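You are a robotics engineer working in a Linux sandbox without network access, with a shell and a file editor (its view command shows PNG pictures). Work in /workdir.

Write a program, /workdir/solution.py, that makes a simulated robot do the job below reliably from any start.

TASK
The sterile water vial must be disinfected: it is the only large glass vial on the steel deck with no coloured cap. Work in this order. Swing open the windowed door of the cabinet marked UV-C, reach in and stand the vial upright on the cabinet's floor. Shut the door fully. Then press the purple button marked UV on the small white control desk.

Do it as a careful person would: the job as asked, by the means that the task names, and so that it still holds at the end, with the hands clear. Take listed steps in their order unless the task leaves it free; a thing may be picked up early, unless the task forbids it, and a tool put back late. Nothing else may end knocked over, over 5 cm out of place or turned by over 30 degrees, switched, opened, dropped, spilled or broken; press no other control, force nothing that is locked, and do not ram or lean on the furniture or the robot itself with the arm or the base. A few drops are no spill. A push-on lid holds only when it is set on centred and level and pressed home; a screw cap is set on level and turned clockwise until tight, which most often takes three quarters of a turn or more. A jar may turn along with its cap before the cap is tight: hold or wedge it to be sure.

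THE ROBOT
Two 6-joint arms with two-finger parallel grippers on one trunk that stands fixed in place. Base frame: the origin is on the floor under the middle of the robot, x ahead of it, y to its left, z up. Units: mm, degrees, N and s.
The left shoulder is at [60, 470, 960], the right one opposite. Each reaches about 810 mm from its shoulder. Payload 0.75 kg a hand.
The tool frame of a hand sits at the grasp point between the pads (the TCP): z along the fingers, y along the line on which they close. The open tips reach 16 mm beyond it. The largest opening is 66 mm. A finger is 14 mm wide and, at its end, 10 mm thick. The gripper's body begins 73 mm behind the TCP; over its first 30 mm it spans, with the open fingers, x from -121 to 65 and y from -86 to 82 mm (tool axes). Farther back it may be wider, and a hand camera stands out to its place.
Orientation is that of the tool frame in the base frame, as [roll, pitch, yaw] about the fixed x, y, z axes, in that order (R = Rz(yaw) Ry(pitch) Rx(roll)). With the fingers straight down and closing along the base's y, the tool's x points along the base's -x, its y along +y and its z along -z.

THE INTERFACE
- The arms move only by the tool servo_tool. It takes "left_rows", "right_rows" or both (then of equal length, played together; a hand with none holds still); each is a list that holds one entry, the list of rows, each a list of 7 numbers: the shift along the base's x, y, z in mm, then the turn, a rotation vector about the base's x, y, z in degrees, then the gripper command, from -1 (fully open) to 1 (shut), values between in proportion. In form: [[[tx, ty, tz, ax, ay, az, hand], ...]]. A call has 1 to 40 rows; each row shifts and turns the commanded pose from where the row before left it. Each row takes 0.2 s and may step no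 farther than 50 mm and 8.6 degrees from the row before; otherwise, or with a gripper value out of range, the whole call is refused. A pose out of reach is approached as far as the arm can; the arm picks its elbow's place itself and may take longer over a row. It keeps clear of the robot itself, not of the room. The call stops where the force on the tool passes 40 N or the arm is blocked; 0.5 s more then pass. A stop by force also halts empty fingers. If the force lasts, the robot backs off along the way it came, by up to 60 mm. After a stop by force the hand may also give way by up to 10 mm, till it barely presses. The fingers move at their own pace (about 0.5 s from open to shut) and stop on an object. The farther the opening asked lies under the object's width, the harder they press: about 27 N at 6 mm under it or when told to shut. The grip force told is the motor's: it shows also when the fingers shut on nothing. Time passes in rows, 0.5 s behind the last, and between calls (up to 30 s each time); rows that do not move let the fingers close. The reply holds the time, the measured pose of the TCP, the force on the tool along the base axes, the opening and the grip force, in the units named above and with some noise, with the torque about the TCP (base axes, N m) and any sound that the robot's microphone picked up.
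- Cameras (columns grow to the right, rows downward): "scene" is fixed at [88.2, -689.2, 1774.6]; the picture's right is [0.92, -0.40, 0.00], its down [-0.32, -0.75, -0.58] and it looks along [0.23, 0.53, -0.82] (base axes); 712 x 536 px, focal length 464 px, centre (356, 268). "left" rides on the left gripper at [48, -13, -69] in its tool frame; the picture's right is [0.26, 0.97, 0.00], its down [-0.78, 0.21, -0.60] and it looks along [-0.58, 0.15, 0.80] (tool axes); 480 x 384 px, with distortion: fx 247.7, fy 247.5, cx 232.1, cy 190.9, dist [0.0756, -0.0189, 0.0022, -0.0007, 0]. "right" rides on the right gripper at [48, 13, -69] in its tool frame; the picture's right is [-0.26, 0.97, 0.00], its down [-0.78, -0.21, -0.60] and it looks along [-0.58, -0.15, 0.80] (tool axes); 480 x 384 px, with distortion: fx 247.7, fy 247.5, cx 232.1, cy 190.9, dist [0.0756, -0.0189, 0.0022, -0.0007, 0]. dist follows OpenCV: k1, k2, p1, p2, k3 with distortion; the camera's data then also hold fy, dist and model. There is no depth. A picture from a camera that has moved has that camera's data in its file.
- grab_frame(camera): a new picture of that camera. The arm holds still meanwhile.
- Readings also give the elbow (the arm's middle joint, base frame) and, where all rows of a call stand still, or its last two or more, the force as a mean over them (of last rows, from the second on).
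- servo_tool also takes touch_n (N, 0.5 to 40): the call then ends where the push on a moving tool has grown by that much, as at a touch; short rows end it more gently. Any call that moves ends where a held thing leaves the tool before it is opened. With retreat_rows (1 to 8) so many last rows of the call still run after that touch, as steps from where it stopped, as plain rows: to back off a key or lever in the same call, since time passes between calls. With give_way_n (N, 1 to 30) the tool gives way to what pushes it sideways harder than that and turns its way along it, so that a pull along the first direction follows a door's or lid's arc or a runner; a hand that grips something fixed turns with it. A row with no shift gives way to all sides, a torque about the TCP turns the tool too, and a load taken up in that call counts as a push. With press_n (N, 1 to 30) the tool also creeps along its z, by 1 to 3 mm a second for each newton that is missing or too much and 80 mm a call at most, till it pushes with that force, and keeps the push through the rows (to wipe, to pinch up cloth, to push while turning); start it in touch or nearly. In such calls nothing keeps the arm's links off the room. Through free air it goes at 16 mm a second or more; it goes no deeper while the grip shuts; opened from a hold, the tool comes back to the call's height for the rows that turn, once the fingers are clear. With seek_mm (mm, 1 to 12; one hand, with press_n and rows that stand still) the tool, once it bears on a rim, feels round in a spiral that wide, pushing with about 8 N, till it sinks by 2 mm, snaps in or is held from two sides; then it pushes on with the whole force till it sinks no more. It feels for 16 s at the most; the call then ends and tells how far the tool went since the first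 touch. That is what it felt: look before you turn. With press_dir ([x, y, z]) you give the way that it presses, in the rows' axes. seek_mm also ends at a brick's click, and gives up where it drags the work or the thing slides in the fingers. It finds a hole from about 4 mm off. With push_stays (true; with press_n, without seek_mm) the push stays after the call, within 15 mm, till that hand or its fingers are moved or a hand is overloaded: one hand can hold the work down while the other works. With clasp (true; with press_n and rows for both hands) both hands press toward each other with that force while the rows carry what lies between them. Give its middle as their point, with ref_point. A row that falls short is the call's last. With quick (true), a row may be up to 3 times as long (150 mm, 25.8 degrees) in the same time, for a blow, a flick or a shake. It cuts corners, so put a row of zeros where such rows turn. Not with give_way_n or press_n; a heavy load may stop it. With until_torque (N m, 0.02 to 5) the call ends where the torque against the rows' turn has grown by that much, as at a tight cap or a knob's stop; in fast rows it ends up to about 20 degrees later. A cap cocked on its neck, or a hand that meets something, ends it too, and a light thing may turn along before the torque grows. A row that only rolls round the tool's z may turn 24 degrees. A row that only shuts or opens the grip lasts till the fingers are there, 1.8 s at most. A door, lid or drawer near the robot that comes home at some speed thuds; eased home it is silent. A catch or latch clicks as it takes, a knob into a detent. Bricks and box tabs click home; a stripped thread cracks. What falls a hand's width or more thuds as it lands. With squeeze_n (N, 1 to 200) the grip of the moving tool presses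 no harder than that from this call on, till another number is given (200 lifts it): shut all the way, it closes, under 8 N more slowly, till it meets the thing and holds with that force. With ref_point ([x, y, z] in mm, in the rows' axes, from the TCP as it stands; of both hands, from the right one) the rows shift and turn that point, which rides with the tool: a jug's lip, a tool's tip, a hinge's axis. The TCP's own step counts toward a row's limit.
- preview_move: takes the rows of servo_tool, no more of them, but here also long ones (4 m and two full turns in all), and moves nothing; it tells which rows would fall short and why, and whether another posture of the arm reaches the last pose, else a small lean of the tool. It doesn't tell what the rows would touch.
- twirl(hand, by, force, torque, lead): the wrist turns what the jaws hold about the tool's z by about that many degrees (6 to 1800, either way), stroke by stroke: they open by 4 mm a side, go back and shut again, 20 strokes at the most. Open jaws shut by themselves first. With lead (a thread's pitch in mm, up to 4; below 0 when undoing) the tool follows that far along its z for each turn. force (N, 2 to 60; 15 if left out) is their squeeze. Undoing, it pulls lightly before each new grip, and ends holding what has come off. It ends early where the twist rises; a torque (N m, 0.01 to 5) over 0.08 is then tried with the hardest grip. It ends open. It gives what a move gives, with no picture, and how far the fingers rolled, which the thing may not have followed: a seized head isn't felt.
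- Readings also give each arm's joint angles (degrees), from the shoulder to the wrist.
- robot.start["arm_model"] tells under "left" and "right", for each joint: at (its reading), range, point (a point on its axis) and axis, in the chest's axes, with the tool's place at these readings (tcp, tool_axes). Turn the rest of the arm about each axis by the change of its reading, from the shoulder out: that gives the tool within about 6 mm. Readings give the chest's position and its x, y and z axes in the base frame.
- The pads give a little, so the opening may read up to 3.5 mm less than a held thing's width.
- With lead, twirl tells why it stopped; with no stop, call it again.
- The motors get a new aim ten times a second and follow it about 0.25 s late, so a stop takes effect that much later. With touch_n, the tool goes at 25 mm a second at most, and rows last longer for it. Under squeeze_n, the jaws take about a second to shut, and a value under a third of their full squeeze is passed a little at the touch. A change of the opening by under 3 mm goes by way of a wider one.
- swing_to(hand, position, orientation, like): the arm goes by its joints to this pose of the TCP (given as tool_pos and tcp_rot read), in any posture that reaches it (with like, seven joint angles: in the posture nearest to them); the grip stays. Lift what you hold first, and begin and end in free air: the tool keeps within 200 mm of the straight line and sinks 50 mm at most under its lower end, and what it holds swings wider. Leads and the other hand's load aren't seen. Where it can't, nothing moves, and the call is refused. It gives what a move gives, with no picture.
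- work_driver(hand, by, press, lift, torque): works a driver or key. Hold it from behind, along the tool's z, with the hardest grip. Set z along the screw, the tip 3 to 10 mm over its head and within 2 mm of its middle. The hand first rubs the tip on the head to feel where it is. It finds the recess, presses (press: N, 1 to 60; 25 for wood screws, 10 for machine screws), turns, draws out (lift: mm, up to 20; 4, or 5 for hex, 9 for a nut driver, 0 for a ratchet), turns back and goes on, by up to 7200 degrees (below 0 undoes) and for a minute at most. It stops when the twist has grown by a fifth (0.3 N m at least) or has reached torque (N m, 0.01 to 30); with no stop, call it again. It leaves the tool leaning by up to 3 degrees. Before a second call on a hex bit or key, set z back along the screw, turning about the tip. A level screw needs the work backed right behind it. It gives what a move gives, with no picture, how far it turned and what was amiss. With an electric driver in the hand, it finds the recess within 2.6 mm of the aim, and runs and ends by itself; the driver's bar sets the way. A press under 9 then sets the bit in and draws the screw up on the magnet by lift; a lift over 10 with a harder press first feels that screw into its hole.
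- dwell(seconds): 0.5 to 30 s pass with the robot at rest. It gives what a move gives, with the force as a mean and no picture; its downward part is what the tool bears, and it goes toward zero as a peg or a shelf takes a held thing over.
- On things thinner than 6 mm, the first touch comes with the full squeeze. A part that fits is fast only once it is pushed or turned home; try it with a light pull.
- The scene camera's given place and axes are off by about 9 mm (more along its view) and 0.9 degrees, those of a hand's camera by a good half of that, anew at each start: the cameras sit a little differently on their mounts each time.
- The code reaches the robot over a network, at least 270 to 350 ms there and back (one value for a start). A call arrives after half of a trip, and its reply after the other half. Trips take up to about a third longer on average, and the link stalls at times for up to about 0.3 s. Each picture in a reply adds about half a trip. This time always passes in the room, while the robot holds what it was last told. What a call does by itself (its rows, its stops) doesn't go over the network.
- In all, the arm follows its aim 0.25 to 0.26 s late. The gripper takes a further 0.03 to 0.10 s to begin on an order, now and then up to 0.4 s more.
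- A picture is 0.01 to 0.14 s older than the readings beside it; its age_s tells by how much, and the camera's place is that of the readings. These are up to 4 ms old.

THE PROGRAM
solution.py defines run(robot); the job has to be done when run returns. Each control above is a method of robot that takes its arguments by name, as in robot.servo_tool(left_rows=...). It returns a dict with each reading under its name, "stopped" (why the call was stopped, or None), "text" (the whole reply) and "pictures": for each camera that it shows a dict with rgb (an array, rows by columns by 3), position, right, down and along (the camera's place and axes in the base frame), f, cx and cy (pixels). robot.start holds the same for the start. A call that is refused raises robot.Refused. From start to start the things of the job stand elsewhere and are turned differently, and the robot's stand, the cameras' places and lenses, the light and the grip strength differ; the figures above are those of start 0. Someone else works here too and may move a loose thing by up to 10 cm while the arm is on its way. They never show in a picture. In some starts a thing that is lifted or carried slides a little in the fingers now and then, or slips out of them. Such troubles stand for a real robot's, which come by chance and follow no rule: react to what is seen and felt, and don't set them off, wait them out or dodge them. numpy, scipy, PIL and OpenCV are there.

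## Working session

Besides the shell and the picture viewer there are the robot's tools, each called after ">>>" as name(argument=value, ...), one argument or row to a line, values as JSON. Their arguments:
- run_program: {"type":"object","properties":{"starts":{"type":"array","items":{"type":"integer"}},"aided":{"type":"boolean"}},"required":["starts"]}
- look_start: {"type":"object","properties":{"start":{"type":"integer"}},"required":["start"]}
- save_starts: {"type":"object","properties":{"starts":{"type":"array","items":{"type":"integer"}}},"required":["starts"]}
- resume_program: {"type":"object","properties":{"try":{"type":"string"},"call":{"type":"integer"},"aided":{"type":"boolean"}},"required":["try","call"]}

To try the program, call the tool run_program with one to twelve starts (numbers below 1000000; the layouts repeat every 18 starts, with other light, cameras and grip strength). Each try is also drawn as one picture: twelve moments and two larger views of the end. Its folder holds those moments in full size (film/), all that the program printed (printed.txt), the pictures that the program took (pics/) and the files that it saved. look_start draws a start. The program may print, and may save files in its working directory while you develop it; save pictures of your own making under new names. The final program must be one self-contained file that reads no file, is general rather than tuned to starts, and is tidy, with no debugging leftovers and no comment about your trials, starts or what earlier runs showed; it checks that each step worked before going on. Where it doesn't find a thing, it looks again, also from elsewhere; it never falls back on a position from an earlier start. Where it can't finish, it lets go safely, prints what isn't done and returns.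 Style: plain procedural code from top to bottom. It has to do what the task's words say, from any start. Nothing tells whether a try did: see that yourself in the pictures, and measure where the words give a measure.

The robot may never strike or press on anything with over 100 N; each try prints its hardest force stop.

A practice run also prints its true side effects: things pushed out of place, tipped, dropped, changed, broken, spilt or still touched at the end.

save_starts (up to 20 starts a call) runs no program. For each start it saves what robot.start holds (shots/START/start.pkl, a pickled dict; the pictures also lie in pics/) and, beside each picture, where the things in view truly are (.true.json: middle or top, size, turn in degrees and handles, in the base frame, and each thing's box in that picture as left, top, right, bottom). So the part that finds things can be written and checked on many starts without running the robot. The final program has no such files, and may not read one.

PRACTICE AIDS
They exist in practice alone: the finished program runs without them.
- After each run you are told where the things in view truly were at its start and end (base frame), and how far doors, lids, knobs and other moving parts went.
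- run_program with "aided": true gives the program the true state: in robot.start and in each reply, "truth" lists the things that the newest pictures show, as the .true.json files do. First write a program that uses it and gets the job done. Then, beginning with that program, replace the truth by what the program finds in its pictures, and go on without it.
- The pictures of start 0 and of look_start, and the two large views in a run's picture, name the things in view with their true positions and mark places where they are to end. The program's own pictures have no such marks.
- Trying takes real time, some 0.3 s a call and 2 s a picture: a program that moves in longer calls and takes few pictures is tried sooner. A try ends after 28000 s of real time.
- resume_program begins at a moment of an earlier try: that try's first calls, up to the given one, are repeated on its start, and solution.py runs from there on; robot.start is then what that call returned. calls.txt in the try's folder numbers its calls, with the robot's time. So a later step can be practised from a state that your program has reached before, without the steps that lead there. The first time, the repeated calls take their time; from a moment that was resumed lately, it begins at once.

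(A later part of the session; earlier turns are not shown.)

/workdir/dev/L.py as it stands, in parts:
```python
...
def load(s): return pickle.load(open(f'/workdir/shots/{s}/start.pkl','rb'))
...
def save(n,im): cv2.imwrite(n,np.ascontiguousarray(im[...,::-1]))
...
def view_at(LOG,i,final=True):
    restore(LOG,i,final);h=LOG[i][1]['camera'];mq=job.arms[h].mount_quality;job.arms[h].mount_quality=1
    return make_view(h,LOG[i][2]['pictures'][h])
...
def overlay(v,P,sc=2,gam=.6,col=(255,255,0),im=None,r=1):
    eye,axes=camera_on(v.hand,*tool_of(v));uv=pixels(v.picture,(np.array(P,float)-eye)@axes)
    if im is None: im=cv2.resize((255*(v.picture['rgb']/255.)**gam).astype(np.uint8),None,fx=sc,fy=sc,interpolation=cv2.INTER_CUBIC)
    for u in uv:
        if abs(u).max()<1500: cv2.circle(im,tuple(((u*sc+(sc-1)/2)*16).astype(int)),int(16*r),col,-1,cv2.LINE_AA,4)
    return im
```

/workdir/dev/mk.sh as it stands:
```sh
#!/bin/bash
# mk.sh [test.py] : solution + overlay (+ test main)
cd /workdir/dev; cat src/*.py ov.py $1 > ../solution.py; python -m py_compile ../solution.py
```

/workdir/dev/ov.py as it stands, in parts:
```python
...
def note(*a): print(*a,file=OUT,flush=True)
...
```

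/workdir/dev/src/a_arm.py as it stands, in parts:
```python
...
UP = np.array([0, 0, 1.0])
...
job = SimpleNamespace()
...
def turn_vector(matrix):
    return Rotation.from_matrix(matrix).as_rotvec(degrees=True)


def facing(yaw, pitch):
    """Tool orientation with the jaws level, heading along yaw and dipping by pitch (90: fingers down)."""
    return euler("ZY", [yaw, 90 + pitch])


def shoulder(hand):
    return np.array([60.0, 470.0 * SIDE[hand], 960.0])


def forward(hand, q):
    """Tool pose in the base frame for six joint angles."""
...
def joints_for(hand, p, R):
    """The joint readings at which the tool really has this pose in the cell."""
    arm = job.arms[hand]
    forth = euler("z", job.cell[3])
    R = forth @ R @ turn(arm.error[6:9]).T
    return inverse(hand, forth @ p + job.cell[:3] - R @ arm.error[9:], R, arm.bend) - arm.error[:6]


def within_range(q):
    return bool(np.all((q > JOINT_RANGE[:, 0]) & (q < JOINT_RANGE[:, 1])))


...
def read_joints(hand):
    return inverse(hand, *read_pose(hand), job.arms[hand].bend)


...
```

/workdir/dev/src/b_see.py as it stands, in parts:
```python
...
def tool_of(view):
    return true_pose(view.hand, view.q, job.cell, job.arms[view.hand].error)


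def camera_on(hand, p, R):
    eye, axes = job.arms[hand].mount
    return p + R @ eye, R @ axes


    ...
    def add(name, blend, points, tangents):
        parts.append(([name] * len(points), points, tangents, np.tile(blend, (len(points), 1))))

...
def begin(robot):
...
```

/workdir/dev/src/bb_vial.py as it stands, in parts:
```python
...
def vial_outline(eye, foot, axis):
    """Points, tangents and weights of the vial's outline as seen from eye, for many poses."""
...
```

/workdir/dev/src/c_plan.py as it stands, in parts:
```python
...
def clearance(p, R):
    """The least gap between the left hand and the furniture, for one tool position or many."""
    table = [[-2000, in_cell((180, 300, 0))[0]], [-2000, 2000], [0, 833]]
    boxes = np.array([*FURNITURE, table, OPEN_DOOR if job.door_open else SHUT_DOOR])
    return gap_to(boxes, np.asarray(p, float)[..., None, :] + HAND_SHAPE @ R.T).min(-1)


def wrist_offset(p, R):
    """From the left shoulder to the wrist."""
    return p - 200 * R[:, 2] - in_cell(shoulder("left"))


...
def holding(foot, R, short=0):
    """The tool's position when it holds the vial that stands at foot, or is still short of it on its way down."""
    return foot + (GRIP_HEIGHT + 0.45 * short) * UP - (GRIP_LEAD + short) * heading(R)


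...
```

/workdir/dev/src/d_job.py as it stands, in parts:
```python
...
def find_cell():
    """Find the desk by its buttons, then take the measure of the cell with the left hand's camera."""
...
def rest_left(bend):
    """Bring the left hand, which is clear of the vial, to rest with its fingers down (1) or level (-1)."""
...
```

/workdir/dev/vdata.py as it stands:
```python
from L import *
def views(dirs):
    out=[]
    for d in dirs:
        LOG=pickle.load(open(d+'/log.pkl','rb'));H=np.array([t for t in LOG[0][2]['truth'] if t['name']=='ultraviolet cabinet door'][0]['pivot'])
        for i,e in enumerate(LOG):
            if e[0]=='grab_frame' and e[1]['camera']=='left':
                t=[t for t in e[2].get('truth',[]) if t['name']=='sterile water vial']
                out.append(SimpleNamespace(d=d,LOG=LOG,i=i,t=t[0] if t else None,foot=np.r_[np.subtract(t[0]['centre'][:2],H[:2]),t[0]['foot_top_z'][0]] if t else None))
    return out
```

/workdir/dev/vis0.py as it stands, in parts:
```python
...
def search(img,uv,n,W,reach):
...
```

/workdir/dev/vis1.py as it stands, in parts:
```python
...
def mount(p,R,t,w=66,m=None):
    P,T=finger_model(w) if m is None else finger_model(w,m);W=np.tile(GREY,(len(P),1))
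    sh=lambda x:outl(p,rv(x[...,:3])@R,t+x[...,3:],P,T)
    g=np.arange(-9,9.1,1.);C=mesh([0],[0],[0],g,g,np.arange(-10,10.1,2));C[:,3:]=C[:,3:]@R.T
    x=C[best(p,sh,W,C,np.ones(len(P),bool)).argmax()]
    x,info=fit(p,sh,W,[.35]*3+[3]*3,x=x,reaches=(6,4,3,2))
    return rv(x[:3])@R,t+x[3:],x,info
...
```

```bash
cd /workdir/dev; cat > o.sh <<'E'
#!/bin/bash
# o.sh dir [from] : all ; p.sh dir : perception only
D=${1:-$(ls -d /workdir/runs/* | tail -1)}; cut -c1-260 $D/out.txt | sed 's/<glide<follow//; s/<go<glide//; s/  */ /g; s/\[ /[/g' | grep -v '^[0-9]* grab_frame' | tail -n +${2:-1}
E
cat > p.sh <<'E'
#!/bin/bash
for D in "$@"; do echo == $D; grep -E '^  >|[Ss]top|heard|slip|left the' $D/out.txt | sed 's/  */ /g; s/\[ /[/g; s/\. / /g; s/\.\]/]/g; s/ q \[.*lag \[[^]]*\]//; s/ tilt 0//; s/^ > //; s/vial_//' | cut -c1-200; done
E
chmod +x p.sh; ./p.sh ../runs/014_start3 ../runs/014_start5; ./o.sh ../runs/014_start5 | tail -14 | cut -c1-200;  ./o.sh ../runs/014_start3 | grep -A45 plan_grasp | cut -c1-170
```

```text
== ../runs/014_start3
on_deck [-115.6 595.2 780 ] 0.24 TRUE [-118 595 780]
on_deck [-118 594.8 780 ] 0.68 TRUE [-118 595 780]
on_deck [-117.2 595.2 780 ] 0.73 TRUE [-118 595 780]
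cap_is_bare 1.0
on_deck [-115.6 594.8 780 ] 0.29 TRUE [-118 595 780]
on_deck [-118 595.2 780 ] 0.72 TRUE [-118 595 780]
on_deck [-118 596 780] 0.75 TRUE [-118 595 780]
cap_is_bare 1.0
plan_grasp 30 20
near [-112.9 599.3 778 ] 0.34 TRUE [-118 595 780]
on_deck [-116.4 594.8 780 ] 0.28 TRUE [-118 595 780]
on_deck [-117.2 596 780 ] 0.71 TRUE [-118 595 780]
on_deck [-117.2 596 780 ] 0.71 TRUE [-118 595 780]
cap_is_bare 1.0
plan_grasp 30 20
near [-113.9 599.3 778.4] 0.37 TRUE [-118 595 780]
near [-116 598.1 781.8] 0.35 TRUE [-118 595 780]
near [-104.4 603.5 784.3] 0.36 TRUE [-118 595 780]
near [-114.3 597.8 782 ] 0.46 TRUE [-118 595 780]
in_hand [-0.9 52.6 15.6] 0.39 TRUE [-117 596 796]
in_hand [-1.5 53.2 12.4] 0.51 TRUE [-55 186 825] tilt 1
in_hand [1.8 50.2 15.2] 0.5 TRUE [51 168 812] tilt 8
near [79.1 166 809 ] 0.53 TRUE [79 165 810]
100 200 shut_door<swing_door<glide r [-36.6 264.5 938.2] [20.1 10.4 0.1] F [-14 -29 4] w 9.7 32.8 heard: click
see_door_angle -0.0
window_glow 1.03
118 232 press_uv<follow l [20.8 420.4 843.7] [-0.9 64.2 -0.5] F [-2 0 7] w 0.0 25.5 heard: click
window_glow 2.09
== ../runs/014_start5
on_deck [-156.8 616 780 ] 0.52 TRUE [-157 616 780]
on_deck [-154 614 780] 0.6 TRUE [-157 616 780]
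cap_is_bare 1.0
on_deck [-156.4 616 780 ] 0.53 TRUE [-157 616 780]
on_deck [-153.2 614.4 780 ] 0.65 TRUE [-157 616 780]
cap_is_bare 1.0
plan_grasp -50 20
near [-151.7 614.4 784 ] 0.44 TRUE [-157 616 780]
near [-153.5 616.2 784.2] 0.48 TRUE [-157 616 780]
near [-153.1 616 784.1] 0.48 TRUE [-157 616 780]
near [-153.8 616.5 784.2] 0.48 TRUE [-157 616 780]
69 125 stand_vial_inside<take_vial<close_in l [-208. 677.8 885.4] [-50.4 24.5 -1.2] F [0 0 3] w 66.1 0.0 q [-57 7 155 -117 -74 20] lag [563 -623 -576] 
70 126 stand_vial_inside<take_vial<close_in l [-208. 677.8 885.4] [-50.4 24.5 -1.2] F [0 0 4] w 66.1 0.0 q [-57 7 155 -117 -74 20] lag [615 -681 -618] 
 > vial_near [-153.8 616.5 784.2] 0.48 TRUE [-157. 616. 780.] tilt 0
72 129 stand_vial_inside<take_vial<set_jaws l [-207.6 678. 885.6] [-50.3 24.4 -1. ] F [1 1 1] w 0.0 24.6 q [-57 7 155 -117 -74 20] lag [668 -740 -660] 
73 131 stand_vial_inside<take_vial<set_jaws l [-207.8 677.8 885.5] [-50.4 24.4 -1.2] F [2 0 1] w 66.1 0.1 q [-57 7 155 -117 -74 20] lag [668 -740 -660] 
74 133 stand_vial_inside<take_vial<find_vial l [-211.6 675.8 949.1] [-50. 24.3 -2.9] F [2 -3 -12] w 66.1 0.1 q [-58 -11 153 -121 -83 40] lag [668 -740 -660] 
75 142 stand_vial_inside<take_vial<find_vial l [-50.5 546.9 1167.4] [-36.8 -40. -20.6] F [-12 2 3] w 66.1 0.0 q [5 -1 139 -27 -94 49] lag [671 -738 -659] 
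76 148 stand_vial_inside<take_vial<find_vial l [-129.8 444.3 1059.1] [-72.4 -18.7 -28.5] F [13 0 -10] w 66.1 0.0 q [9 6 144 -61 -96 58] lag [671 -738 -659] 
77 152 stand_vial_inside<take_vial<find_vial l [-198.3 439.8 1076.9] [12. 81. 1.8] F [1 1 -9] w 66.1 0.1 q [49 -12 101 -10 85 50] lag [664 -739 -661] 
78 154 let_go<set_jaws l [-198.6 439.6 1078. ] [11.2 81. 1.7] F [2 -1 -7] w 66.1 0.0 q [49 -12 100 -10 85 50] lag [664 -739 -661] 
79 156 let_go<leave_handle<set_jaws r [-267.8 10. 944.8] [101.1 8.5 2.4] F [-1 0 -10] w 43.9 0.1 q [26 10 146 -82 -76 25] lag [5 5 8] 
80 158 let_go<leave_handle<go r [-256.7 -52.5 966.3] [101.1 7.6 1.5] F [7 4 -11] w 43.9 0.1 q [10 5 147 -96 -84 29] lag [5 5 8] 
81 160 let_go<leave_handle<set_jaws r [-256.9 -52.5 967.8] [100.9 7.7 1. ] F [12 0 -9] w 65.8 0.0 q [10 4 147 -96 -84 29] lag [7 2 -6] 
82 162 let_go<set_jaws r [-257.1 -52.6 967.8] [100.9 7.7 1.1] F [10 0 -9] w 65.8 0.1 q [10 4 148 -96 -84 29] lag [7 2 -6] 
 > plan_grasp 30 20
47 92 stand_vial_inside<take_vial<close_in l [-205.3 545.7 946. ] [29.7 39.3 -0.3] F [8 -8 -3] w 65.9 0.0 q [53 -23 153 120 -59 -62] lag [2 -2 1] 
 > vial_near [-112.9 599.3 778. ] 0.34 TRUE [-118. 595. 780.] tilt 0
49 97 stand_vial_inside<take_vial<find_vial l [-149.2 440.9 1044.7] [-0.2 10.6 0.1] F [-5 7 0] w 65.9 0.1 q [59 -20 148 80 -57 -54] lag [3 -2 -5] 
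50 100 stand_vial_inside<take_vial<find_vial l [-202.6 439.9 1085.1] [0.3 80.8 0.1] F [-6 3 -9] w 65.9 0.1 q [38 -18 106 -5 87 37] lag [2 -3 0] 
51 102 stand_vial_inside<take_vial<find_vial l [-194.7 436.4 1088.4] [112.1 89.6 0.4] F [-9 4 -8] w 65.9 0.0 q [34 -12 98 1 95 33] lag [2 -3 0] 
 > vial_on_deck [-116.4 594.8 780. ] 0.28 TRUE [-118. 595. 780.] tilt 0
53 106 stand_vial_inside<take_vial<find_vial l [-171.6 599.7 1090.3] [-120.3 89.2 -0.7] F [-10 -2 -7] w 65.9 0.1 q [0 -17 103 1 96 -1] lag [-3 1 2] 
 > vial_on_deck [-117.2 596. 780. ] 0.71 TRUE [-118. 595. 780.] tilt 0
55 109 stand_vial_inside<take_vial<find_vial l [-139.8 596.7 993.7] [1.7 85.1 0.1] F [1 0 6] w 65.9 0.0 q [2 -13 118 0 72 0] lag [-2 1 2] 
 > vial_on_deck [-117.2 596. 780. ] 0.71 TRUE [-118. 595. 780.] tilt 0
 > cap_is_bare 1.0
57 113 stand_vial_inside<take_vial<rest_left l [-197.9 441. 1090.9] [2.6 79.7 0.5] F [-7 7 -8] w 65.9 0.1 q [38 -18 104 -6 88 37] lag [-2 1 3] 
58 116 stand_vial_inside<take_vial<rest_left l [-148.9 438.8 1043.7] [0.1 10.8 0.5] F [8 -8 -2] w 65.9 0.1 q [60 -20 148 80 -58 -54] lag [-4 0 2] 
59 119 stand_vial_inside<take_vial<go l [-176.3 400.9 1009.5] [-10.6 44.5 -0.4] F [-8 6 -3] w 65.9 0.0 q [54 -23 135 133 -40 -108] lag [-4 0 2] 
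 cal left True moved [0.1 0. 0.3] [0. 0. -0.] cell [494.1 -142.2 -5.4 -0.7] err [0.9 0.9 -0.4 -0.5 -1.8 1.7 -0. -0.3 -0. -0.5 -0.9 -0.8] mq 1.0
61 123 stand_vial_inside<take_vial<go l [-169. 401.4 1012. ] [-10.3 20. 0.2] F [1 1 6] w 65.9 0.1 q [62 -20 148 84 -47 -58] lag [3 -1 3] 
 > plan_grasp 30 20
62 126 stand_vial_inside<take_vial<close_in l [-204. 545.4 944.4] [30. 39.7 -0.4] F [6 -9 -3] w 65.9 0.2 q [52 -23 153 120 -59 -61] lag [2 -3 1] 
 > vial_near [-113.9 599.3 778.4] 0.37 TRUE [-118. 595. 780.] tilt 0
64 129 stand_vial_inside<take_vial<close_in l [-187.2 555.6 871.5] [29.7 19.9 0.6] F [-3 6 8] w 65.9 0.0 q [57 15 159 90 -68 -9] lag [2 -2 -4] 
 > vial_near [-116. 598.1 781.8] 0.35 TRUE [-118. 595. 780.] tilt 0
66 132 stand_vial_inside<take_vial<close_in l [-153.6 576.9 853.2] [30. 20.4 -0. ] F [-5 3 9] w 65.9 0.1 q [44 20 157 76 -67 -4] lag [2 -2 -4] 
 > vial_near [-104.4 603.5 784.3] 0.36 TRUE [-118. 595. 780.] tilt 0
68 135 stand_vial_inside<take_vial<close_in l [-113.6 598.5 839.7] [30.2 20.2 -0.3] F [-6 1 9] w 65.9 0.0 q [31 25 153 63 -67 -3] lag [3 -2 -2] 
 > vial_near [-114.3 597.8 782. ] 0.46 TRUE [-118. 595. 780.] tilt 0
70 138 stand_vial_inside<take_vial<set_jaws l [-112.9 598.7 839.5] [30.2 20.1 -0.2] F [-3 1 4] w 47.8 33.0 q [31 25 152 63 -67 -3] lag [4 -2 0] 
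71 140 stand_vial_inside<take_vial<go l [-112.4 599.6 855.8] [30.2 20. -0.2] F [5 -4 -16] w 47.8 33.2 q [31 21 153 64 -65 -7] lag [4 -2 0] 
 > vial_in_hand [-0.9 52.6 15.6] 0.39 TRUE [-117. 596. 796.] tilt 0
73 146 stand_vial_inside<carry_in<go l [-71.4 219.7 846.4] [-8.8 20.2 0.3] F [-6 10 5] w 47.8 33.3 q [62 38 108 72 -51 -37] lag [3 -3 -1] 
74 148 stand_vial_inside<carry_in<go l [-48.4 183.9 881. ] [-8.8 20.4 0.1] F [-3 3 -7] w 47.8 32.4 q [62 38 97 80 -48 -50] lag [5 -7 8] 
75 150 stand_vial_inside<carry_in<go l [-49.6 186. 879.9] [-9.1 20.4 0.6] F [8 -15 -10] w 47.8 32.5 q [62 38 98 79 -48 -50] lag [3 -5 11] 
76 151 stand_vial_inside<carry_in<go l [-50.3 186.2 883.9] [-8.7 19.7 0.2] F [6 -7 -10] w 47.8 32.8 q [62 37 98 79 -49 -49] lag [3 -6 16] 
 > vial_in_hand [-1.5 53.2 12.4] 0.51 TRUE [-55. 186. 825.] tilt 1
78 154 stand_vial_inside<carry_in<go l [-50.2 183.5 884.3] [-9.5 12. -0.7] F [2 -3 3] w 47.8 32.4 q [63 40 98 70 -55 -40] lag [3 -6 17] 
79 155 stand_vial_inside<carry_in<go l [-50.7 186.7 878. ] [-8.7 12.4 0.3] F [0 1 2] w 47.8 32.2 q [63 41 98 70 -56 -41] lag [3 -4 10] 
80 158 stand_vial_inside<carry_in<go l [54.6 168.8 871.1] [-9. 12.6 -0.2] F [-11 14 5] w 47.8 33.0 q [53 51 77 70 -45 -50] lag [4 -5 11] 
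81 160 stand_vial_inside<carry_in<go l [55.9 169.8 870.8] [-9. 12.8 -0.2] F [-1 0 -9] w 47.8 32.5 q [53 51 77 70 -45 -50] lag [5 -5 15] 
82 161 stand_vial_inside<carry_in<go l [56. 169.8 871.8] [-8.7 12.8 0.4] F [1 2 -9] w 47.8 32.9 q [53 51 77 70 -45 -51] lag [4 -6 19] 
83 162 stand_vial_inside<carry_in<go l [54.8 167.9 873.8] [-9.3 12.1 0.1] F [14 -16 -12] w 47.8 33.1 q [53 51 77 69 -45 -50] lag [3 -7 23] 
 > vial_in_hand [1.8 50.2 15.2] 0.5 TRUE [51. 168. 812.] tilt 8
85 165 stand_vial_inside<carry_in<set_down l [78.8 164. 876.5] [-9.4 14.8 -0.5] F [-13 14 4] w 47.8 32.2 q [51 53 70 75 -40 -58] lag [4 -6 24] 
86 166 stand_vial_inside<carry_in<set_down l [79.8 164.8 869.4] [-8.9 15.3 -0. ] F [-10 13 4] w 47.8 33.0 q [51 54 70 76 -40 -58] lag [5 -5 17] 
87 168 stand_vial_inside<carry_in<set_down l [81.1 163.7 869.6] [-8.9 14.9 -0.2] F [-12 12 8] w 47.8 32.4 q [51 54 69 75 -40 -58] lag [5 -5 17] 
88 169 stand_vial_inside<carry_in<set_down l [81.9 163.9 870. ] [-9. 14.1 -0.5] F [1 -2 6] w 47.8 33.6 q [51 55 69 74 -41 -56] lag [5 -5 17] 
89 170 stand_vial_inside<carry_in<set_down l [82.1 163.6 870.1] [-9.2 13.8 -0.4] F [-1 2 10] w 47.8 33.1 q [51 55 69 73 -41 -56] lag [5 -5 17] 
90 172 stand_vial_inside<carry_in<set_down l [82.2 163.6 870.1] [-9.1 13.6 -0.4] F [-8 11 12] w 47.8 32.6 q [51 55 69 73 -41 -56] lag [5 -5 17] 
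91 173 stand_vial_inside<carry_in<set_down l [84.2 163.1 869.4] [-9. 13.4 -0.5] F [-9 11 12] w 47.8 32.3 q [51 55 68 73 -41 -56] lag [5 -5 17] 
92 175 stand_vial_inside<carry_in<set_down l [82. 165.1 868.7] [-8.8 14.8 0.1] F [9 -10 -7] w 47.8 32.4 q [51 54 69 75 -40 -58] lag [5 -5 17] 
93 177 stand_vial_inside<carry_in<set_down l [81.9 165. 868.8] [-8.9 14.9 0.1] F [0 0 0] w 66.0 0.0 q [51 54 69 75 -40 -58] lag [5 -5 17] 
94 181 stand_vial_inside<vial_in_cabinet<go l [-48. 184.5 888.4] [-8.7 19.3 0.5] F [9 -13 -9] w 66.0 0.0 q [62 37 97 79 -49 -50] lag [5 -5 17] 
 > vial_near [79.1 166. 809. ] 0.53 TRUE [79. 165. 810.] tilt 0
96 185 stand_vial_inside l [-129.7 329.8 990.4] [-5.2 19.5 -0.6] F [7 -10 -6] w 66.0 0.0 q [64 1 132 84 -52 -51] lag [3 -4 11] 
97 188 stand_vial_inside<rest_left<sweep l [-149. 438.2 1054. ] [0. 10.1 -0.5] F [6 -10 -2] w 66.0 0.1 q [60 -21 147 81 -58 -55] lag [3 -3 1] 
98 192 stand_vial_inside<rest_left<swing l [-202.1 439.7 1085.7] [0.6 80.6 0.2] F [-7 5 -9] w 66.0 0.0 q [38 -18 106 -5 87 37] lag [2 -1 -3] 
99 198 shut_door<swing_door<glide r [-60.7 259.8 938.5] [25.3 10.5 0. ] F [-10 -23 2] w 9.7 33.3 q [69 51 64 80 -45 -64] lag [5 3 12] 
100 200 shut_door<swing_door<glide r [-36.6 264.5 938.2] [20.1 10.4 0.1] F [-14 -29 4] w 9.7 32.8 q [68 58 52 88 -48 -72] lag [5 3 12] heard: click
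101 202 shut_door<leave_handle<set_jaws r [-35.1 263.7 939. ] [19.8 10.5 -0.3] F [-10 -23 3] w 43.6 0.0 q [68 58 51 88 -48 -74] lag [5 3 12] 
102 204 shut_door<leave_handle<go r [-95.4 241.6 946.8] [20.1 10.4 -0.7] F [9 26 -8] w 43.6 0.0 q [73 48 70 83 -54 -63] lag [5 3 12] 
103 206 shut_door<leave_handle<set_jaws r [-96.1 241.3 947.4] [20.1 10.5 -0.6] F [7 17 -8] w 65.5 0.0 q [73 47 70 83 -54 -63] lag [3 3 18] 
104 209 shut_door r [-221.9 103.9 1047. ] [30.4 29.2 1.1] F [5 18 -1] w 65.5 0.0 q [80 3 110 110 -46 -84] lag [3 3 18] 
105 212 shut_door l [-167.6 399.5 1036.3] [-24.8 60.3 -0.1] F [9 -7 4] w 66.0 0.0 q [42 -21 122 -10 53 20] lag [2 -1 -3] 
 cal left True moved [-0.3 -0.3 -0.3] [0.1 -0.1 -0. ] cell [494. -141.9 -4.7 -0.7] err [0.9 0.6 -0.3 -0.6 -1.8 1.7 -0.1 -0.2 -0. -0.9 -1.4 -0.7] mq 1.0
```

```bash
cd /workdir/dev; ./o.sh ../runs/014_start5 | grep -A8 plan_grasp | cut -c1-170; cat > v7.py <<'E'
from vdata import *
LOG=pickle.load(open('/workdir/runs/014_start5/log.pkl','rb'))
for i in (50,51): 
    if LOG[i][0]=='servo_tool': print(i,LOG[i][2]['text'][:900],[k for k in LOG[i][2] if 'left' not in k and 'right' not in k])
V=views(['/workdir/runs/014_start3']);ims=[]
for v in V:
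    if v.i in (3,41,63,65,67,69,72,77,95) or v.i<0: pass
vs=[v for v in V if v.i>=63 and v.i<=95]
for v in vs:
    w=view_at(v.LOG,v.i,False);eye,axes=camera_on('left',*tool_of(w))
    P,T,W=vial_outline(eye,v.foot[None],UP[None])
    ims.append(np.rot90(overlay(w,P[W>0],sc=1,gam=.8,r=.8),2))
print([v.i for v in vs],job.arms['left'].mount[0]-job.arms['left'].told_mount[0],turn_vector(job.arms['left'].mount[1]@job.arms['left'].told_mount[1].T))
save('/tmp/a.png',np.vstack([np.hstack(ims[k:k+4]) for k in range(0,8,4)]))
E
python v7.py
```

```text
 > plan_grasp -50 20
42 90 stand_vial_inside<take_vial<close_in l [-60.6 554.4 1133.9] [-34. -17.8 21.3] F [13 -3 -1] w 66.1 0.1 q [0 -15 145 -39 -68 6] lag [1 0 4] 
43 97 stand_vial_inside<take_vial<close_in l [-219.1 691.8 944.7] [-50.4 38.6 -0. ] F [10 8 -3] w 66.1 0.0 q [-55 -18 150 -132 -77 49] lag [1 0 4] 
 > vial_near [-151.7 614.4 784. ] 0.44 TRUE [-157. 616. 780.] tilt 0
45 100 stand_vial_inside<take_vial<close_in l [-206.7 679.4 886.2] [-50.4 24.7 -0.7] F [1 3 6] w 66.1 0.1 q [-57 7 154 -117 -74 20] lag [2 -1 -1] 
46 101 stand_vial_inside<take_vial<close_in l [-206.8 679.2 886. ] [-50.4 24.6 -0.8] F [2 2 6] w 66.1 0.1 q [-57 7 154 -117 -74 20] lag [4 -4 -14] 
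47 102 stand_vial_inside<take_vial<close_in l [-207. 679. 885.8] [-50.4 24.6 -0.9] F [1 2 6] w 66.1 0.0 q [-57 7 154 -117 -74 20] lag [6 -7 -27] 
48 103 stand_vial_inside<take_vial<close_in l [-207. 678.9 885.8] [-50.4 24.6 -0.9] F [1 2 6] w 66.1 0.1 q [-57 7 154 -117 -74 20] lag [9 -9 -40] 
49 104 stand_vial_inside<take_vial<close_in l [-207.2 678.9 885.9] [-50.5 24.6 -0.9] F [1 0 5] w 66.1 0.1 q [-57 7 155 -117 -74 20] lag [11 -12 -53] 
50 clock: 105.4
left_tool_pos: [271.3, 481.4, 885.0]
left_tcp_rot: [-174.7, 66.2, 131.7]
left_force: [1.0, 1.1, 5.0]
left_moment: [0.01, 0.02, -0.1]
left_grip_width: 66.1
left_finger_force: 0.0
left_joint angles: [-56.9, 7.2, 0.0, 154.6, -117.1, -73.8, 20.0]
left_elbow: [115.7, 551.1, 1251.1]
left hand out of reach, approached as far as the arm can: row 1 (row 1: the arm would meet the robot's body; short by 7.0 mm and 3.0 degrees)
right_tool_pos: [224.6, -177.0, 934.2]
right_tcp_rot: [-179.4, 79.5, -76.8]
right_force: [-0.3, -0.3, -10.0]
right_moment: [-0.2, -0.53, -0.08]
right_grip_width: 9.9
right_finger_force: 30.9
right_joint angles: [26.1, 9.9, 0.0, 146.4, -81.9, -74.9, 23.8]
right_elbow: [157.1, -420.4, 1244.1]
left joints allow a turn about the tool's z of: [0.0, -110.0]
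chest position: [0.1, -0.3, 960.0]
chest axes: [[1.0, 0.0, -0.0001], [0.0, 1.0, 0.0001], [0.0001, -0.0001, 1.0]] ['stopped', 'text', 'clock', 'chest position', 'chest axes', 'truth', 'pictures']
51 clock: 106.5
left_tool_pos: [271.2, 481.3, 884.9]
left_tcp_rot: [-174.6, 66.2, 131.8]
left_force: [1.7, 0.9, 4.6]
left_moment: [0.0, 0.05, -0.09]
left_grip_width: 66.1
left_finger_force: 0.1
left_joint angles: [-56.9, 7.2, 0.0, 154.6, -117.1, -73.8, 20.0]
left_elbow: [115.7, 551.1, 1251.1]
left hand out of reach, approached as far as the arm can: row 1 (row 1: the arm would meet the robot's body; short by 7.0 mm and 3.0 degrees)
right_tool_pos: [224.6, -177.0, 934.2]
right_tcp_rot: [-179.4, 79.5, -76.9]
right_force: [-0.9, -0.4, -10.0]
right_moment: [-0.24, -0.56, -0.13]
right_grip_width: 9.9
right_finger_force: 30.8
right_joint angles: [26.1, 9.9, 0.0, 146.4, -81.9, -74.9, 23.8]
right_elbow: [157.1, -420.4, 1244.1]
left joints allow a turn about the tool's z of: [0.0, -110.0]
chest position: [0.1, -0.3, 960.0]
chest axes: [[1.0, 0.0, -0.0001], [0.0, 1.0, 0.0001], [0.0001, -0.0001, 1.0]] ['stopped', 'text', 'clock', 'chest position', 'chest axes', 'truth', 'pictures']
[63, 65, 67, 69, 72, 77, 84, 95] [-0.6  3.9 -5.4] [ 0.  -0.  -0.1]
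```

View /tmp/a.png

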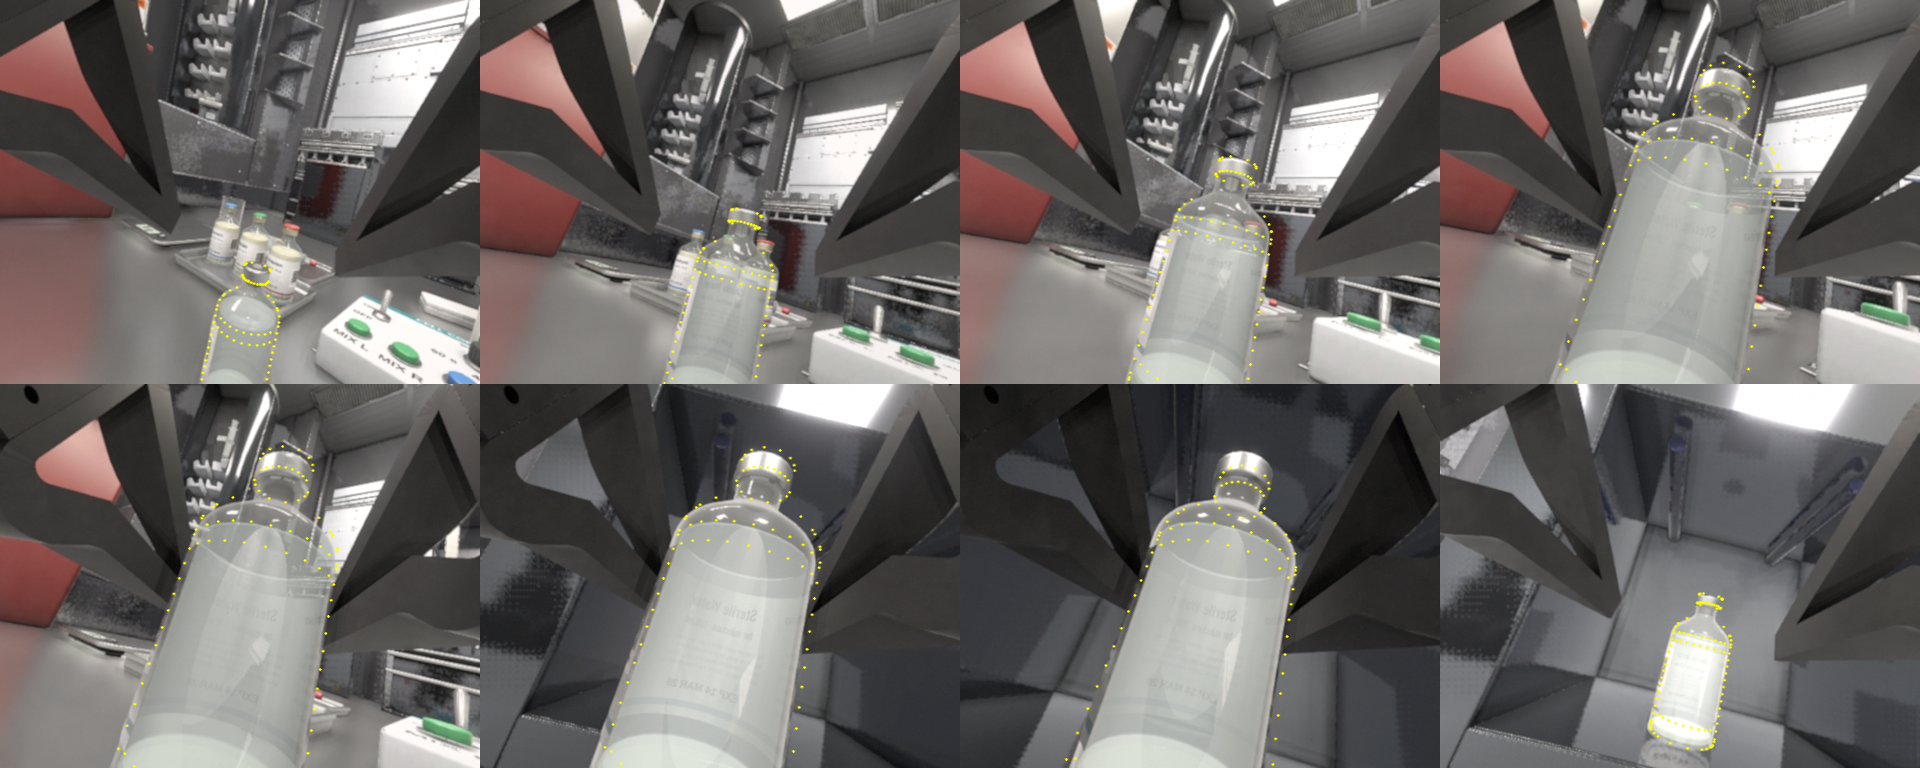

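```bash
cd /workdir/dev; cat > u4.py <<'E'
def pv(hand,qs):
    last=job.arms[hand].command;rows=[]
    for q in qs:
        p,R=forward(hand,q);rows.append([*(p-last[0]).tolist(),*turn_vector(R@last[1].T).tolist(),-1]);last=p,R
    return job.robot.r.preview_move(**{hand+'_rows':[rows]})
def main(robot):
    begin(robot);find_cell();rest_left(-1);job.door_open=True
    q0=read_joints('left');res=[];import time
    for n,(x,y) in enumerate([(x,y) for x in(-250,-215,-185,-157,-120,-80) for y in(420,500,560,616,670,730)]):
        foot=np.array([x,y,780.])
        for yaw in range(-110,121,10):
            R=facing(yaw,20);way=[joints_for('left',holding(foot,R,s),R) for s in(75,50,25,0)]
            if not within_range(np.array(way)) or np.hypot(*wrist_offset(holding(foot,R,75),R)[:2])<120 or clearance(holding(foot,R),R)<3: continue
            if np.hypot(*wrist_offset(holding(foot,R,75),R)[:2])>330: continue
            qh=joints_for('left',holding(foot,R,75)+100*UP,R)
            qs=list(np.linspace(q0,qh,13)[1:])+way
            try: r=pv('left',qs);t=r['text']
            except robot.Refused as e: t='REF '+str(e);r={}
            if len(res)<3: note(t,[k for k in r])
            res.append((x,y,yaw,way,t))
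    pickle.dump((job.cell,job.arms['left'].error,res),open('pv.pkl','wb'))
E
./mk.sh u4.py
```

```text
(no output)
```

>>> run_program(
  starts=[5],
  aided=true,
)

```text
start 5: the program ran to its end; ended at 112 s after 287 calls; force stops 0; side effects: none; picture: runs/015_start5/film.png
truly, at the start (base frame, mm): ultraviolet cabinet door middle [500.0, -35.0, 930.0], turned to 0.0 degrees (shut 0.0, open 120.0); sterile water vial middle [337.0, 431.0, 833.0], turned -79.0 degrees; ultraviolet start button middle [511.0, 236.0, 822.0], slid to -0.0 (shut 0.0, open 4.0); label print button middle [511.0, 196.0, 822.0], slid to -0.0 (shut 0.0, open 4.0); carousel index button middle [511.0, 277.0, 822.0], slid to -0.0 (shut 0.0, open 4.0); right mixer button middle [511.0, 318.0, 822.0], slid to -0.0 (shut 0.0, open 4.0); left mixer button middle [511.0, 359.0, 822.0], slid to -0.0 (shut 0.0, open 4.0); mix time dial middle [573.0, 260.0, 828.0], turned to -60.0 degrees (shut -60.0, open 60.0); cell power switch middle [583.0, 350.0, 838.0], turned to 22.0 degrees (shut -22.0, open 22.0); spray bottle trigger middle [695.0, 260.0, 960.0], turned to -0.0 degrees (shut 0.0, open 20.0); flip cap middle [553.0, 482.0, 893.0], turned -96.0 degrees
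truly, at the end (base frame, mm): ultraviolet cabinet door middle [500.0, -35.0, 930.0], turned to 0.0 degrees (shut 0.0, open 120.0); sterile water vial middle [337.0, 431.0, 833.0], turned -79.0 degrees; ultraviolet start button middle [511.0, 236.0, 822.0], slid to -0.0 (shut 0.0, open 4.0); carousel index button middle [511.0, 277.0, 822.0], slid to -0.0 (shut 0.0, open 4.0); label print button middle [511.0, 196.0, 822.0], slid to -0.0 (shut 0.0, open 4.0); right mixer button middle [511.0, 318.0, 822.0], slid to -0.0 (shut 0.0, open 4.0); left mixer button middle [511.0, 359.0, 822.0], slid to -0.0 (shut 0.0, open 4.0); mix time dial middle [573.0, 260.0, 828.0], turned to -60.0 degrees (shut -60.0, open 60.0); cell power switch middle [583.0, 350.0, 838.0], turned to 22.0 degrees (shut -22.0, open 22.0); flip cap middle [553.0, 482.0, 893.0], turned -96.0 degrees; large meropenem vial middle [553.0, 482.0, 837.0], turned -96.0 degrees; flip cap middle [564.0, 550.0, 893.0], turned -111.0 degrees; spray bottle middle [700.0, 230.0, 892.0], turned -80.0 degrees; right cell drawer middle [341.0, 130.0, 635.0], slid to 0.0 (shut 0.0, open 360.0); large ampicillin vial middle [564.0, 550.0, 837.0], turned -111.0 degrees; steel vial tray middle [550.0, 550.0, 789.0], turned -89.0 degrees
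truly, parts that move: ultraviolet cabinet door turns from 0 (shut) to 120 (open) degrees: 0 at the start, 0 to 0 on the way, 0 at the end; ultraviolet start button slides from 0 (shut) to 4 (open) mm: -0 at the start, -0 to -0 on the way, -0 at the end; label print button slides from 0 (shut) to 4 (open) mm: -0 at the start, -0 to -0 on the way, -0 at the end; carousel index button slides from 0 (shut) to 4 (open) mm: -0 at the start, -0 to -0 on the way, -0 at the end; right mixer button slides from 0 (shut) to 4 (open) mm: -0 at the start, -0 to -0 on the way, -0 at the end; left mixer button slides from 0 (shut) to 4 (open) mm: -0 at the start, -0 to -0 on the way, -0 at the end; mix time dial turns from -60 (shut) to 60 (open) degrees: -60 at the start, -60 to -60 on the way, -60 at the end; cell power switch turns from -22 (shut) to 22 (open) degrees: 22 at the start, 22 to 22 on the way, 22 at the end
```

```bash
cd /workdir/dev; tail -12 ../runs/015_start5/out.txt | cut -c1-900; python - <<'E'
from L import *
import re
cell,err,res=pickle.load(open('/workdir/runs/015_start5/pv.pkl','rb'))
print(len(res));seen=set()
for r in res:
    k=re.sub(r'[-\d.]+','#',r[4])[:100]
    if k not in seen and len(seen)<8: seen.add(k);print(r[:3],r[4][:500],'\n')
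E
```

```text
3 5 find_cell<go<glide l [-200.7  330.4 1037. ] [-20.   50.6   0.1] F [ 1 -2  7] w 66.1 0.1 q [ 70  -8 113 -40  52  67] lag [ 1  0 -1] 
4 grab_frame find_cell<look {'camera': 'left'}
   cal left True moved [ 0.5 -1.1  0.2] [ 0.  -0.2  0.2] cell [ 483.2 -190.5   -2.5   -0.2] err [-0.2 -0.1 -0.   2.6  1.7 -0.8 -0.2  0.   0.  -0.3 -0.  -0.4] mq 0.99
5 8 find_cell<go<glide l [-157.5  252.3  994.5] [-14.8  44.8   0.4] F [-4 16 -2] w 66.1 0.0 q [ 71  11 101 -52  49  82] lag [ 2 -1  2] 
6 grab_frame find_cell<look {'camera': 'left'}
   cal left True moved [-0.3  0.1  0.4] [-0.   0.1 -0. ] cell [ 483.3 -190.    -2.4   -0.1] err [-0.2 -0.2  0.1  2.6  1.6 -0.7 -0.3  0.   0.  -0.7  0.4 -0.6] mq 0.99
7 11 find_cell<go<glide l [-203.6  438.1 1097.9] [-3.9 79.7 -0.8] F [ -1   0 -10] w 66.1 0.0 q [ 50 -14  99 -10  86  51] lag [ 0 -3  8] 
8 12 rest_left<go<glide l [-199.3  439.2 1090.4] [ 1.2 80.3  0.2] F [ 0 -2  9] w 66.1 0.1 q [ 49 -12  99 -10  86  50] lag [ 3 -1  0] 
9 16 rest_left<swing l [-149.3  438.9 1048.5] [-0.2 10.4 -0.2] F [ 6 -3  5] w 66.1 0.1 q [ 70 -12 140  83 -69 -52] lag [ 3 -1  0] 
every row is in reach ['stopped', 'text', 'every row is in reach', 'truth', 'pictures']
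left hand would fall short: row 16 (row 16: the arm would meet the robot's body; short by 4.0 mm and 0.0 degrees; no clear posture reaches the last pose from here; it does with the tool turned by [1.0, 5.0, -14.0] degrees about the base axes) ['stopped', 'text', 'left hand would fall short', 'truth', 'pictures']
every row is in reach ['stopped', 'text', 'every row is in reach', 'truth', 'pictures']
278
(-250, 420, -110) every row is in reach 

(-250, 420, -100) left hand would fall short: row 16 (row 16: the arm would meet the robot's body; short by 4.0 mm and 0.0 degrees; no clear posture reaches the last pose from here; it does with the tool turned by [1.0, 5.0, -14.0] degrees about the base axes) 

(-250, 560, -110) left hand would fall short: row 12 (row 12: joint 5 at its end (1 is at the shoulder); short by 62.0 mm and 14.0 degrees; another posture of the arm reaches the last pose) 

(-250, 616, -100) left hand would fall short: row 11, 12 (row 11: joint 5 at its end (1 is at the shoulder); short by 44.0 mm and 10.0 degrees; no clear posture reaches the last pose from here; it does with the tool turned by [1.0, 5.0, -14.0] degrees about the base axes) 

(-215, 500, -80) left hand would fall short: row 13, 14, 15, 16 (row 13: the arm would meet the robot's body; short by 15.0 mm and 0.0 degrees; another posture of the arm reaches the last pose) 

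(-215, 560, -60) left hand would fall short: row 12, 13, 14, 15, 16 (row 12: the arm would meet the robot's body; short by 10.0 mm and 3.0 degrees; no clear posture reaches the last pose from here; it does with the tool turned by [-4.0, 8.0, -29.0] degrees about the base axes) 

(-215, 560, 40) left hand would fall short: row 14, 15, 16 (row 14: the arm would meet the robot's body; short by 17.0 mm and 0.0 degrees; no clear posture reaches the last pose from here; it does with the tool turned by [-9.0, 12.0, 0.0] degrees about the base axes) 

(-215, 616, 50) left hand would fall short: row 15, 16 (row 15: the arm would meet the robot's body; short by 18.0 mm and 0.0 degrees; no clear posture reaches the last pose from here; it does with the tool turned by [-6.0, 10.0, 10.0] degrees about the base axes) 
```

```bash
cd /workdir/dev; cat > v8.py <<'E'
from L import *
import re
cell,err,res=pickle.load(open('/workdir/runs/015_start5/pv.pkl','rb'))
print(cell)
tab={};X=[]
for x,y,yaw,way,t in res:
    m=re.search(r'short: row ([\d, ]+) \(',t);rows=[int(a) for a in m.group(1).split(',')] if m else []
    body='body' in t
    tab.setdefault((x,y),[]).append('%d%s'%(yaw,'' if not rows else ('B' if body else 'J')+''.join('s' if r<12 else 'h' if r==12 else str(r-13) for r in rows)[-5:]))
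    if body or not rows:
        for k,q in enumerate(way): X.append((*q,13+k in rows))
for k,v in tab.items(): print(k,' '.join(v))
X=np.array(X);np.save('/tmp/X.npy',X)
im=np.full((700,1400,3),255,np.uint8)
for r in X:
    q=r[:6];p,R=forward('left',q);c=(255,0,0) if r[6] else (0,160,0)
    cv2.circle(im,(int((q[2]-130)*14),int(650-abs(q[4])*6)),2,c,-1)
    d=p-85*R[:,2]-shoulder('left');e=min((np.hypot(*(d+s*86*R[:,1])[:2]) for s in np.linspace(-1,1,9)))
    cv2.circle(im,(int(700+e*2.5),int(650-(q[2]-120)*10)),2,c,-1)
for v in range(130,180,10): cv2.putText(im,str(v),((v-130)*14,690),0,.4,(0,0,0));cv2.putText(im,str(v),(705,650-(v-120)*10),0,.4,(0,0,0))
for v in range(0,280,40): cv2.putText(im,str(v),(int(700+v*2.5),690),0,.4,(0,0,0))
for v in range(20,101,20): cv2.putText(im,str(v),(0,650-v*6),0,.4,(0,0,0))
save('/tmp/a.png',im)
E
python v8.py
```

```text
[ 483.3 -190.    -2.4   -0.1]
(-250, 420) -110 -100B3
(-250, 500) -110 -100B3
(-250, 560) -110Jh -100B3
(-250, 616) -100Jsh
(-250, 730) 100Jh 110Jsh
(-215, 420) -110 -100 -90 -80
(-215, 500) -110 -100 -90 -80B0123 -70B0123
(-215, 560) -100 -90 -80B0123 -70B0123 -60Bh0123 40B123 50
(-215, 616) -90Jh -80B3 -70B0123 -60B0123 40B0123 50B23 60 70Jh
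(-215, 670) -80Jh -70 -60B123 40Bh0123 50B0123 60B123 70B3 80Jh
(-215, 730) -60Jh 50Bh0123 60B0123 70B0123 80 90 100Jh
(-185, 420) -100 -90 -80 -70 -20B123 -10B123 0B123 10B123
(-185, 500) -100 -90 -80 -70B0 -60B0123 0B0123 10B123 20B123 30B123
(-185, 560) -90 -80 -70B0123 -60B0123 -50Bh0123 10B0123 20B0123 30B123 40 50
(-185, 616) -90Jh -80 -70 -60B0123 -50B0123 -40Bh0123 20Bh0123 30B0123 40B123 50 60
(-185, 670) -70 -60 -50B0123 -40B0123 -30Bh0123 30Bh0123 40B0123 50B0123 60 70 80
(-185, 730) -60 -50 -40 -30B0123 -20B0123 -10Bh0123 50B0123 60B0123 70 80 90
(-157, 420) -100 -90 -80 -70 -60 -20B123 -10B123 0B123 10B123
(-157, 500) -90 -80 -70 -60B01 0B123 10B123 20 30
(-157, 560) -90 -80 -70 -60B012 -50B0123 10B0123 20 30 40 50
(-157, 616) -80 -70 -60 -50B0123 -40B0123 20B0123 30B0123 40 50 60
(-157, 670) -70 -60 -50 -40B0123 -30B0123 30B0123 40B0123 50 60 70
(-157, 730) -50 -40 -30B1 -20B0123 50B0123 60 70 80
(-120, 420) -90 -80 -70 -60 -50 -30 -20 -10 0 10
(-120, 500) -90 -80 -70 -60 -50 0 10 20 30
(-120, 560) -80 -70 -60 -50 -40B0 10 20 30 40
(-120, 616) -70 -60 -50 -40B01 20B0 30 40 50 60
(-120, 670) -60 -50 -40 -30B012 30B0 40 50 60 70
(-120, 730) -50 -40 -30 -20B0 -10B01 40 50 60 70 80
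(-80, 420) -80 -70 -60 -50 -40 -30 -20 -10 0 10
(-80, 500) -80 -70 -60 -50 -40 -10 0 10 20 30
(-80, 560) -70 -60 -50 -40 0 10 20 30 40
(-80, 616) -70 -60 -50 -40 -30 10 20 30 40 50
(-80, 670) -60 -50 -40 -30 -20 20 30 40 50 60
(-80, 730) -50 -40 -30 -20 -10 30 40 50 60 70
```

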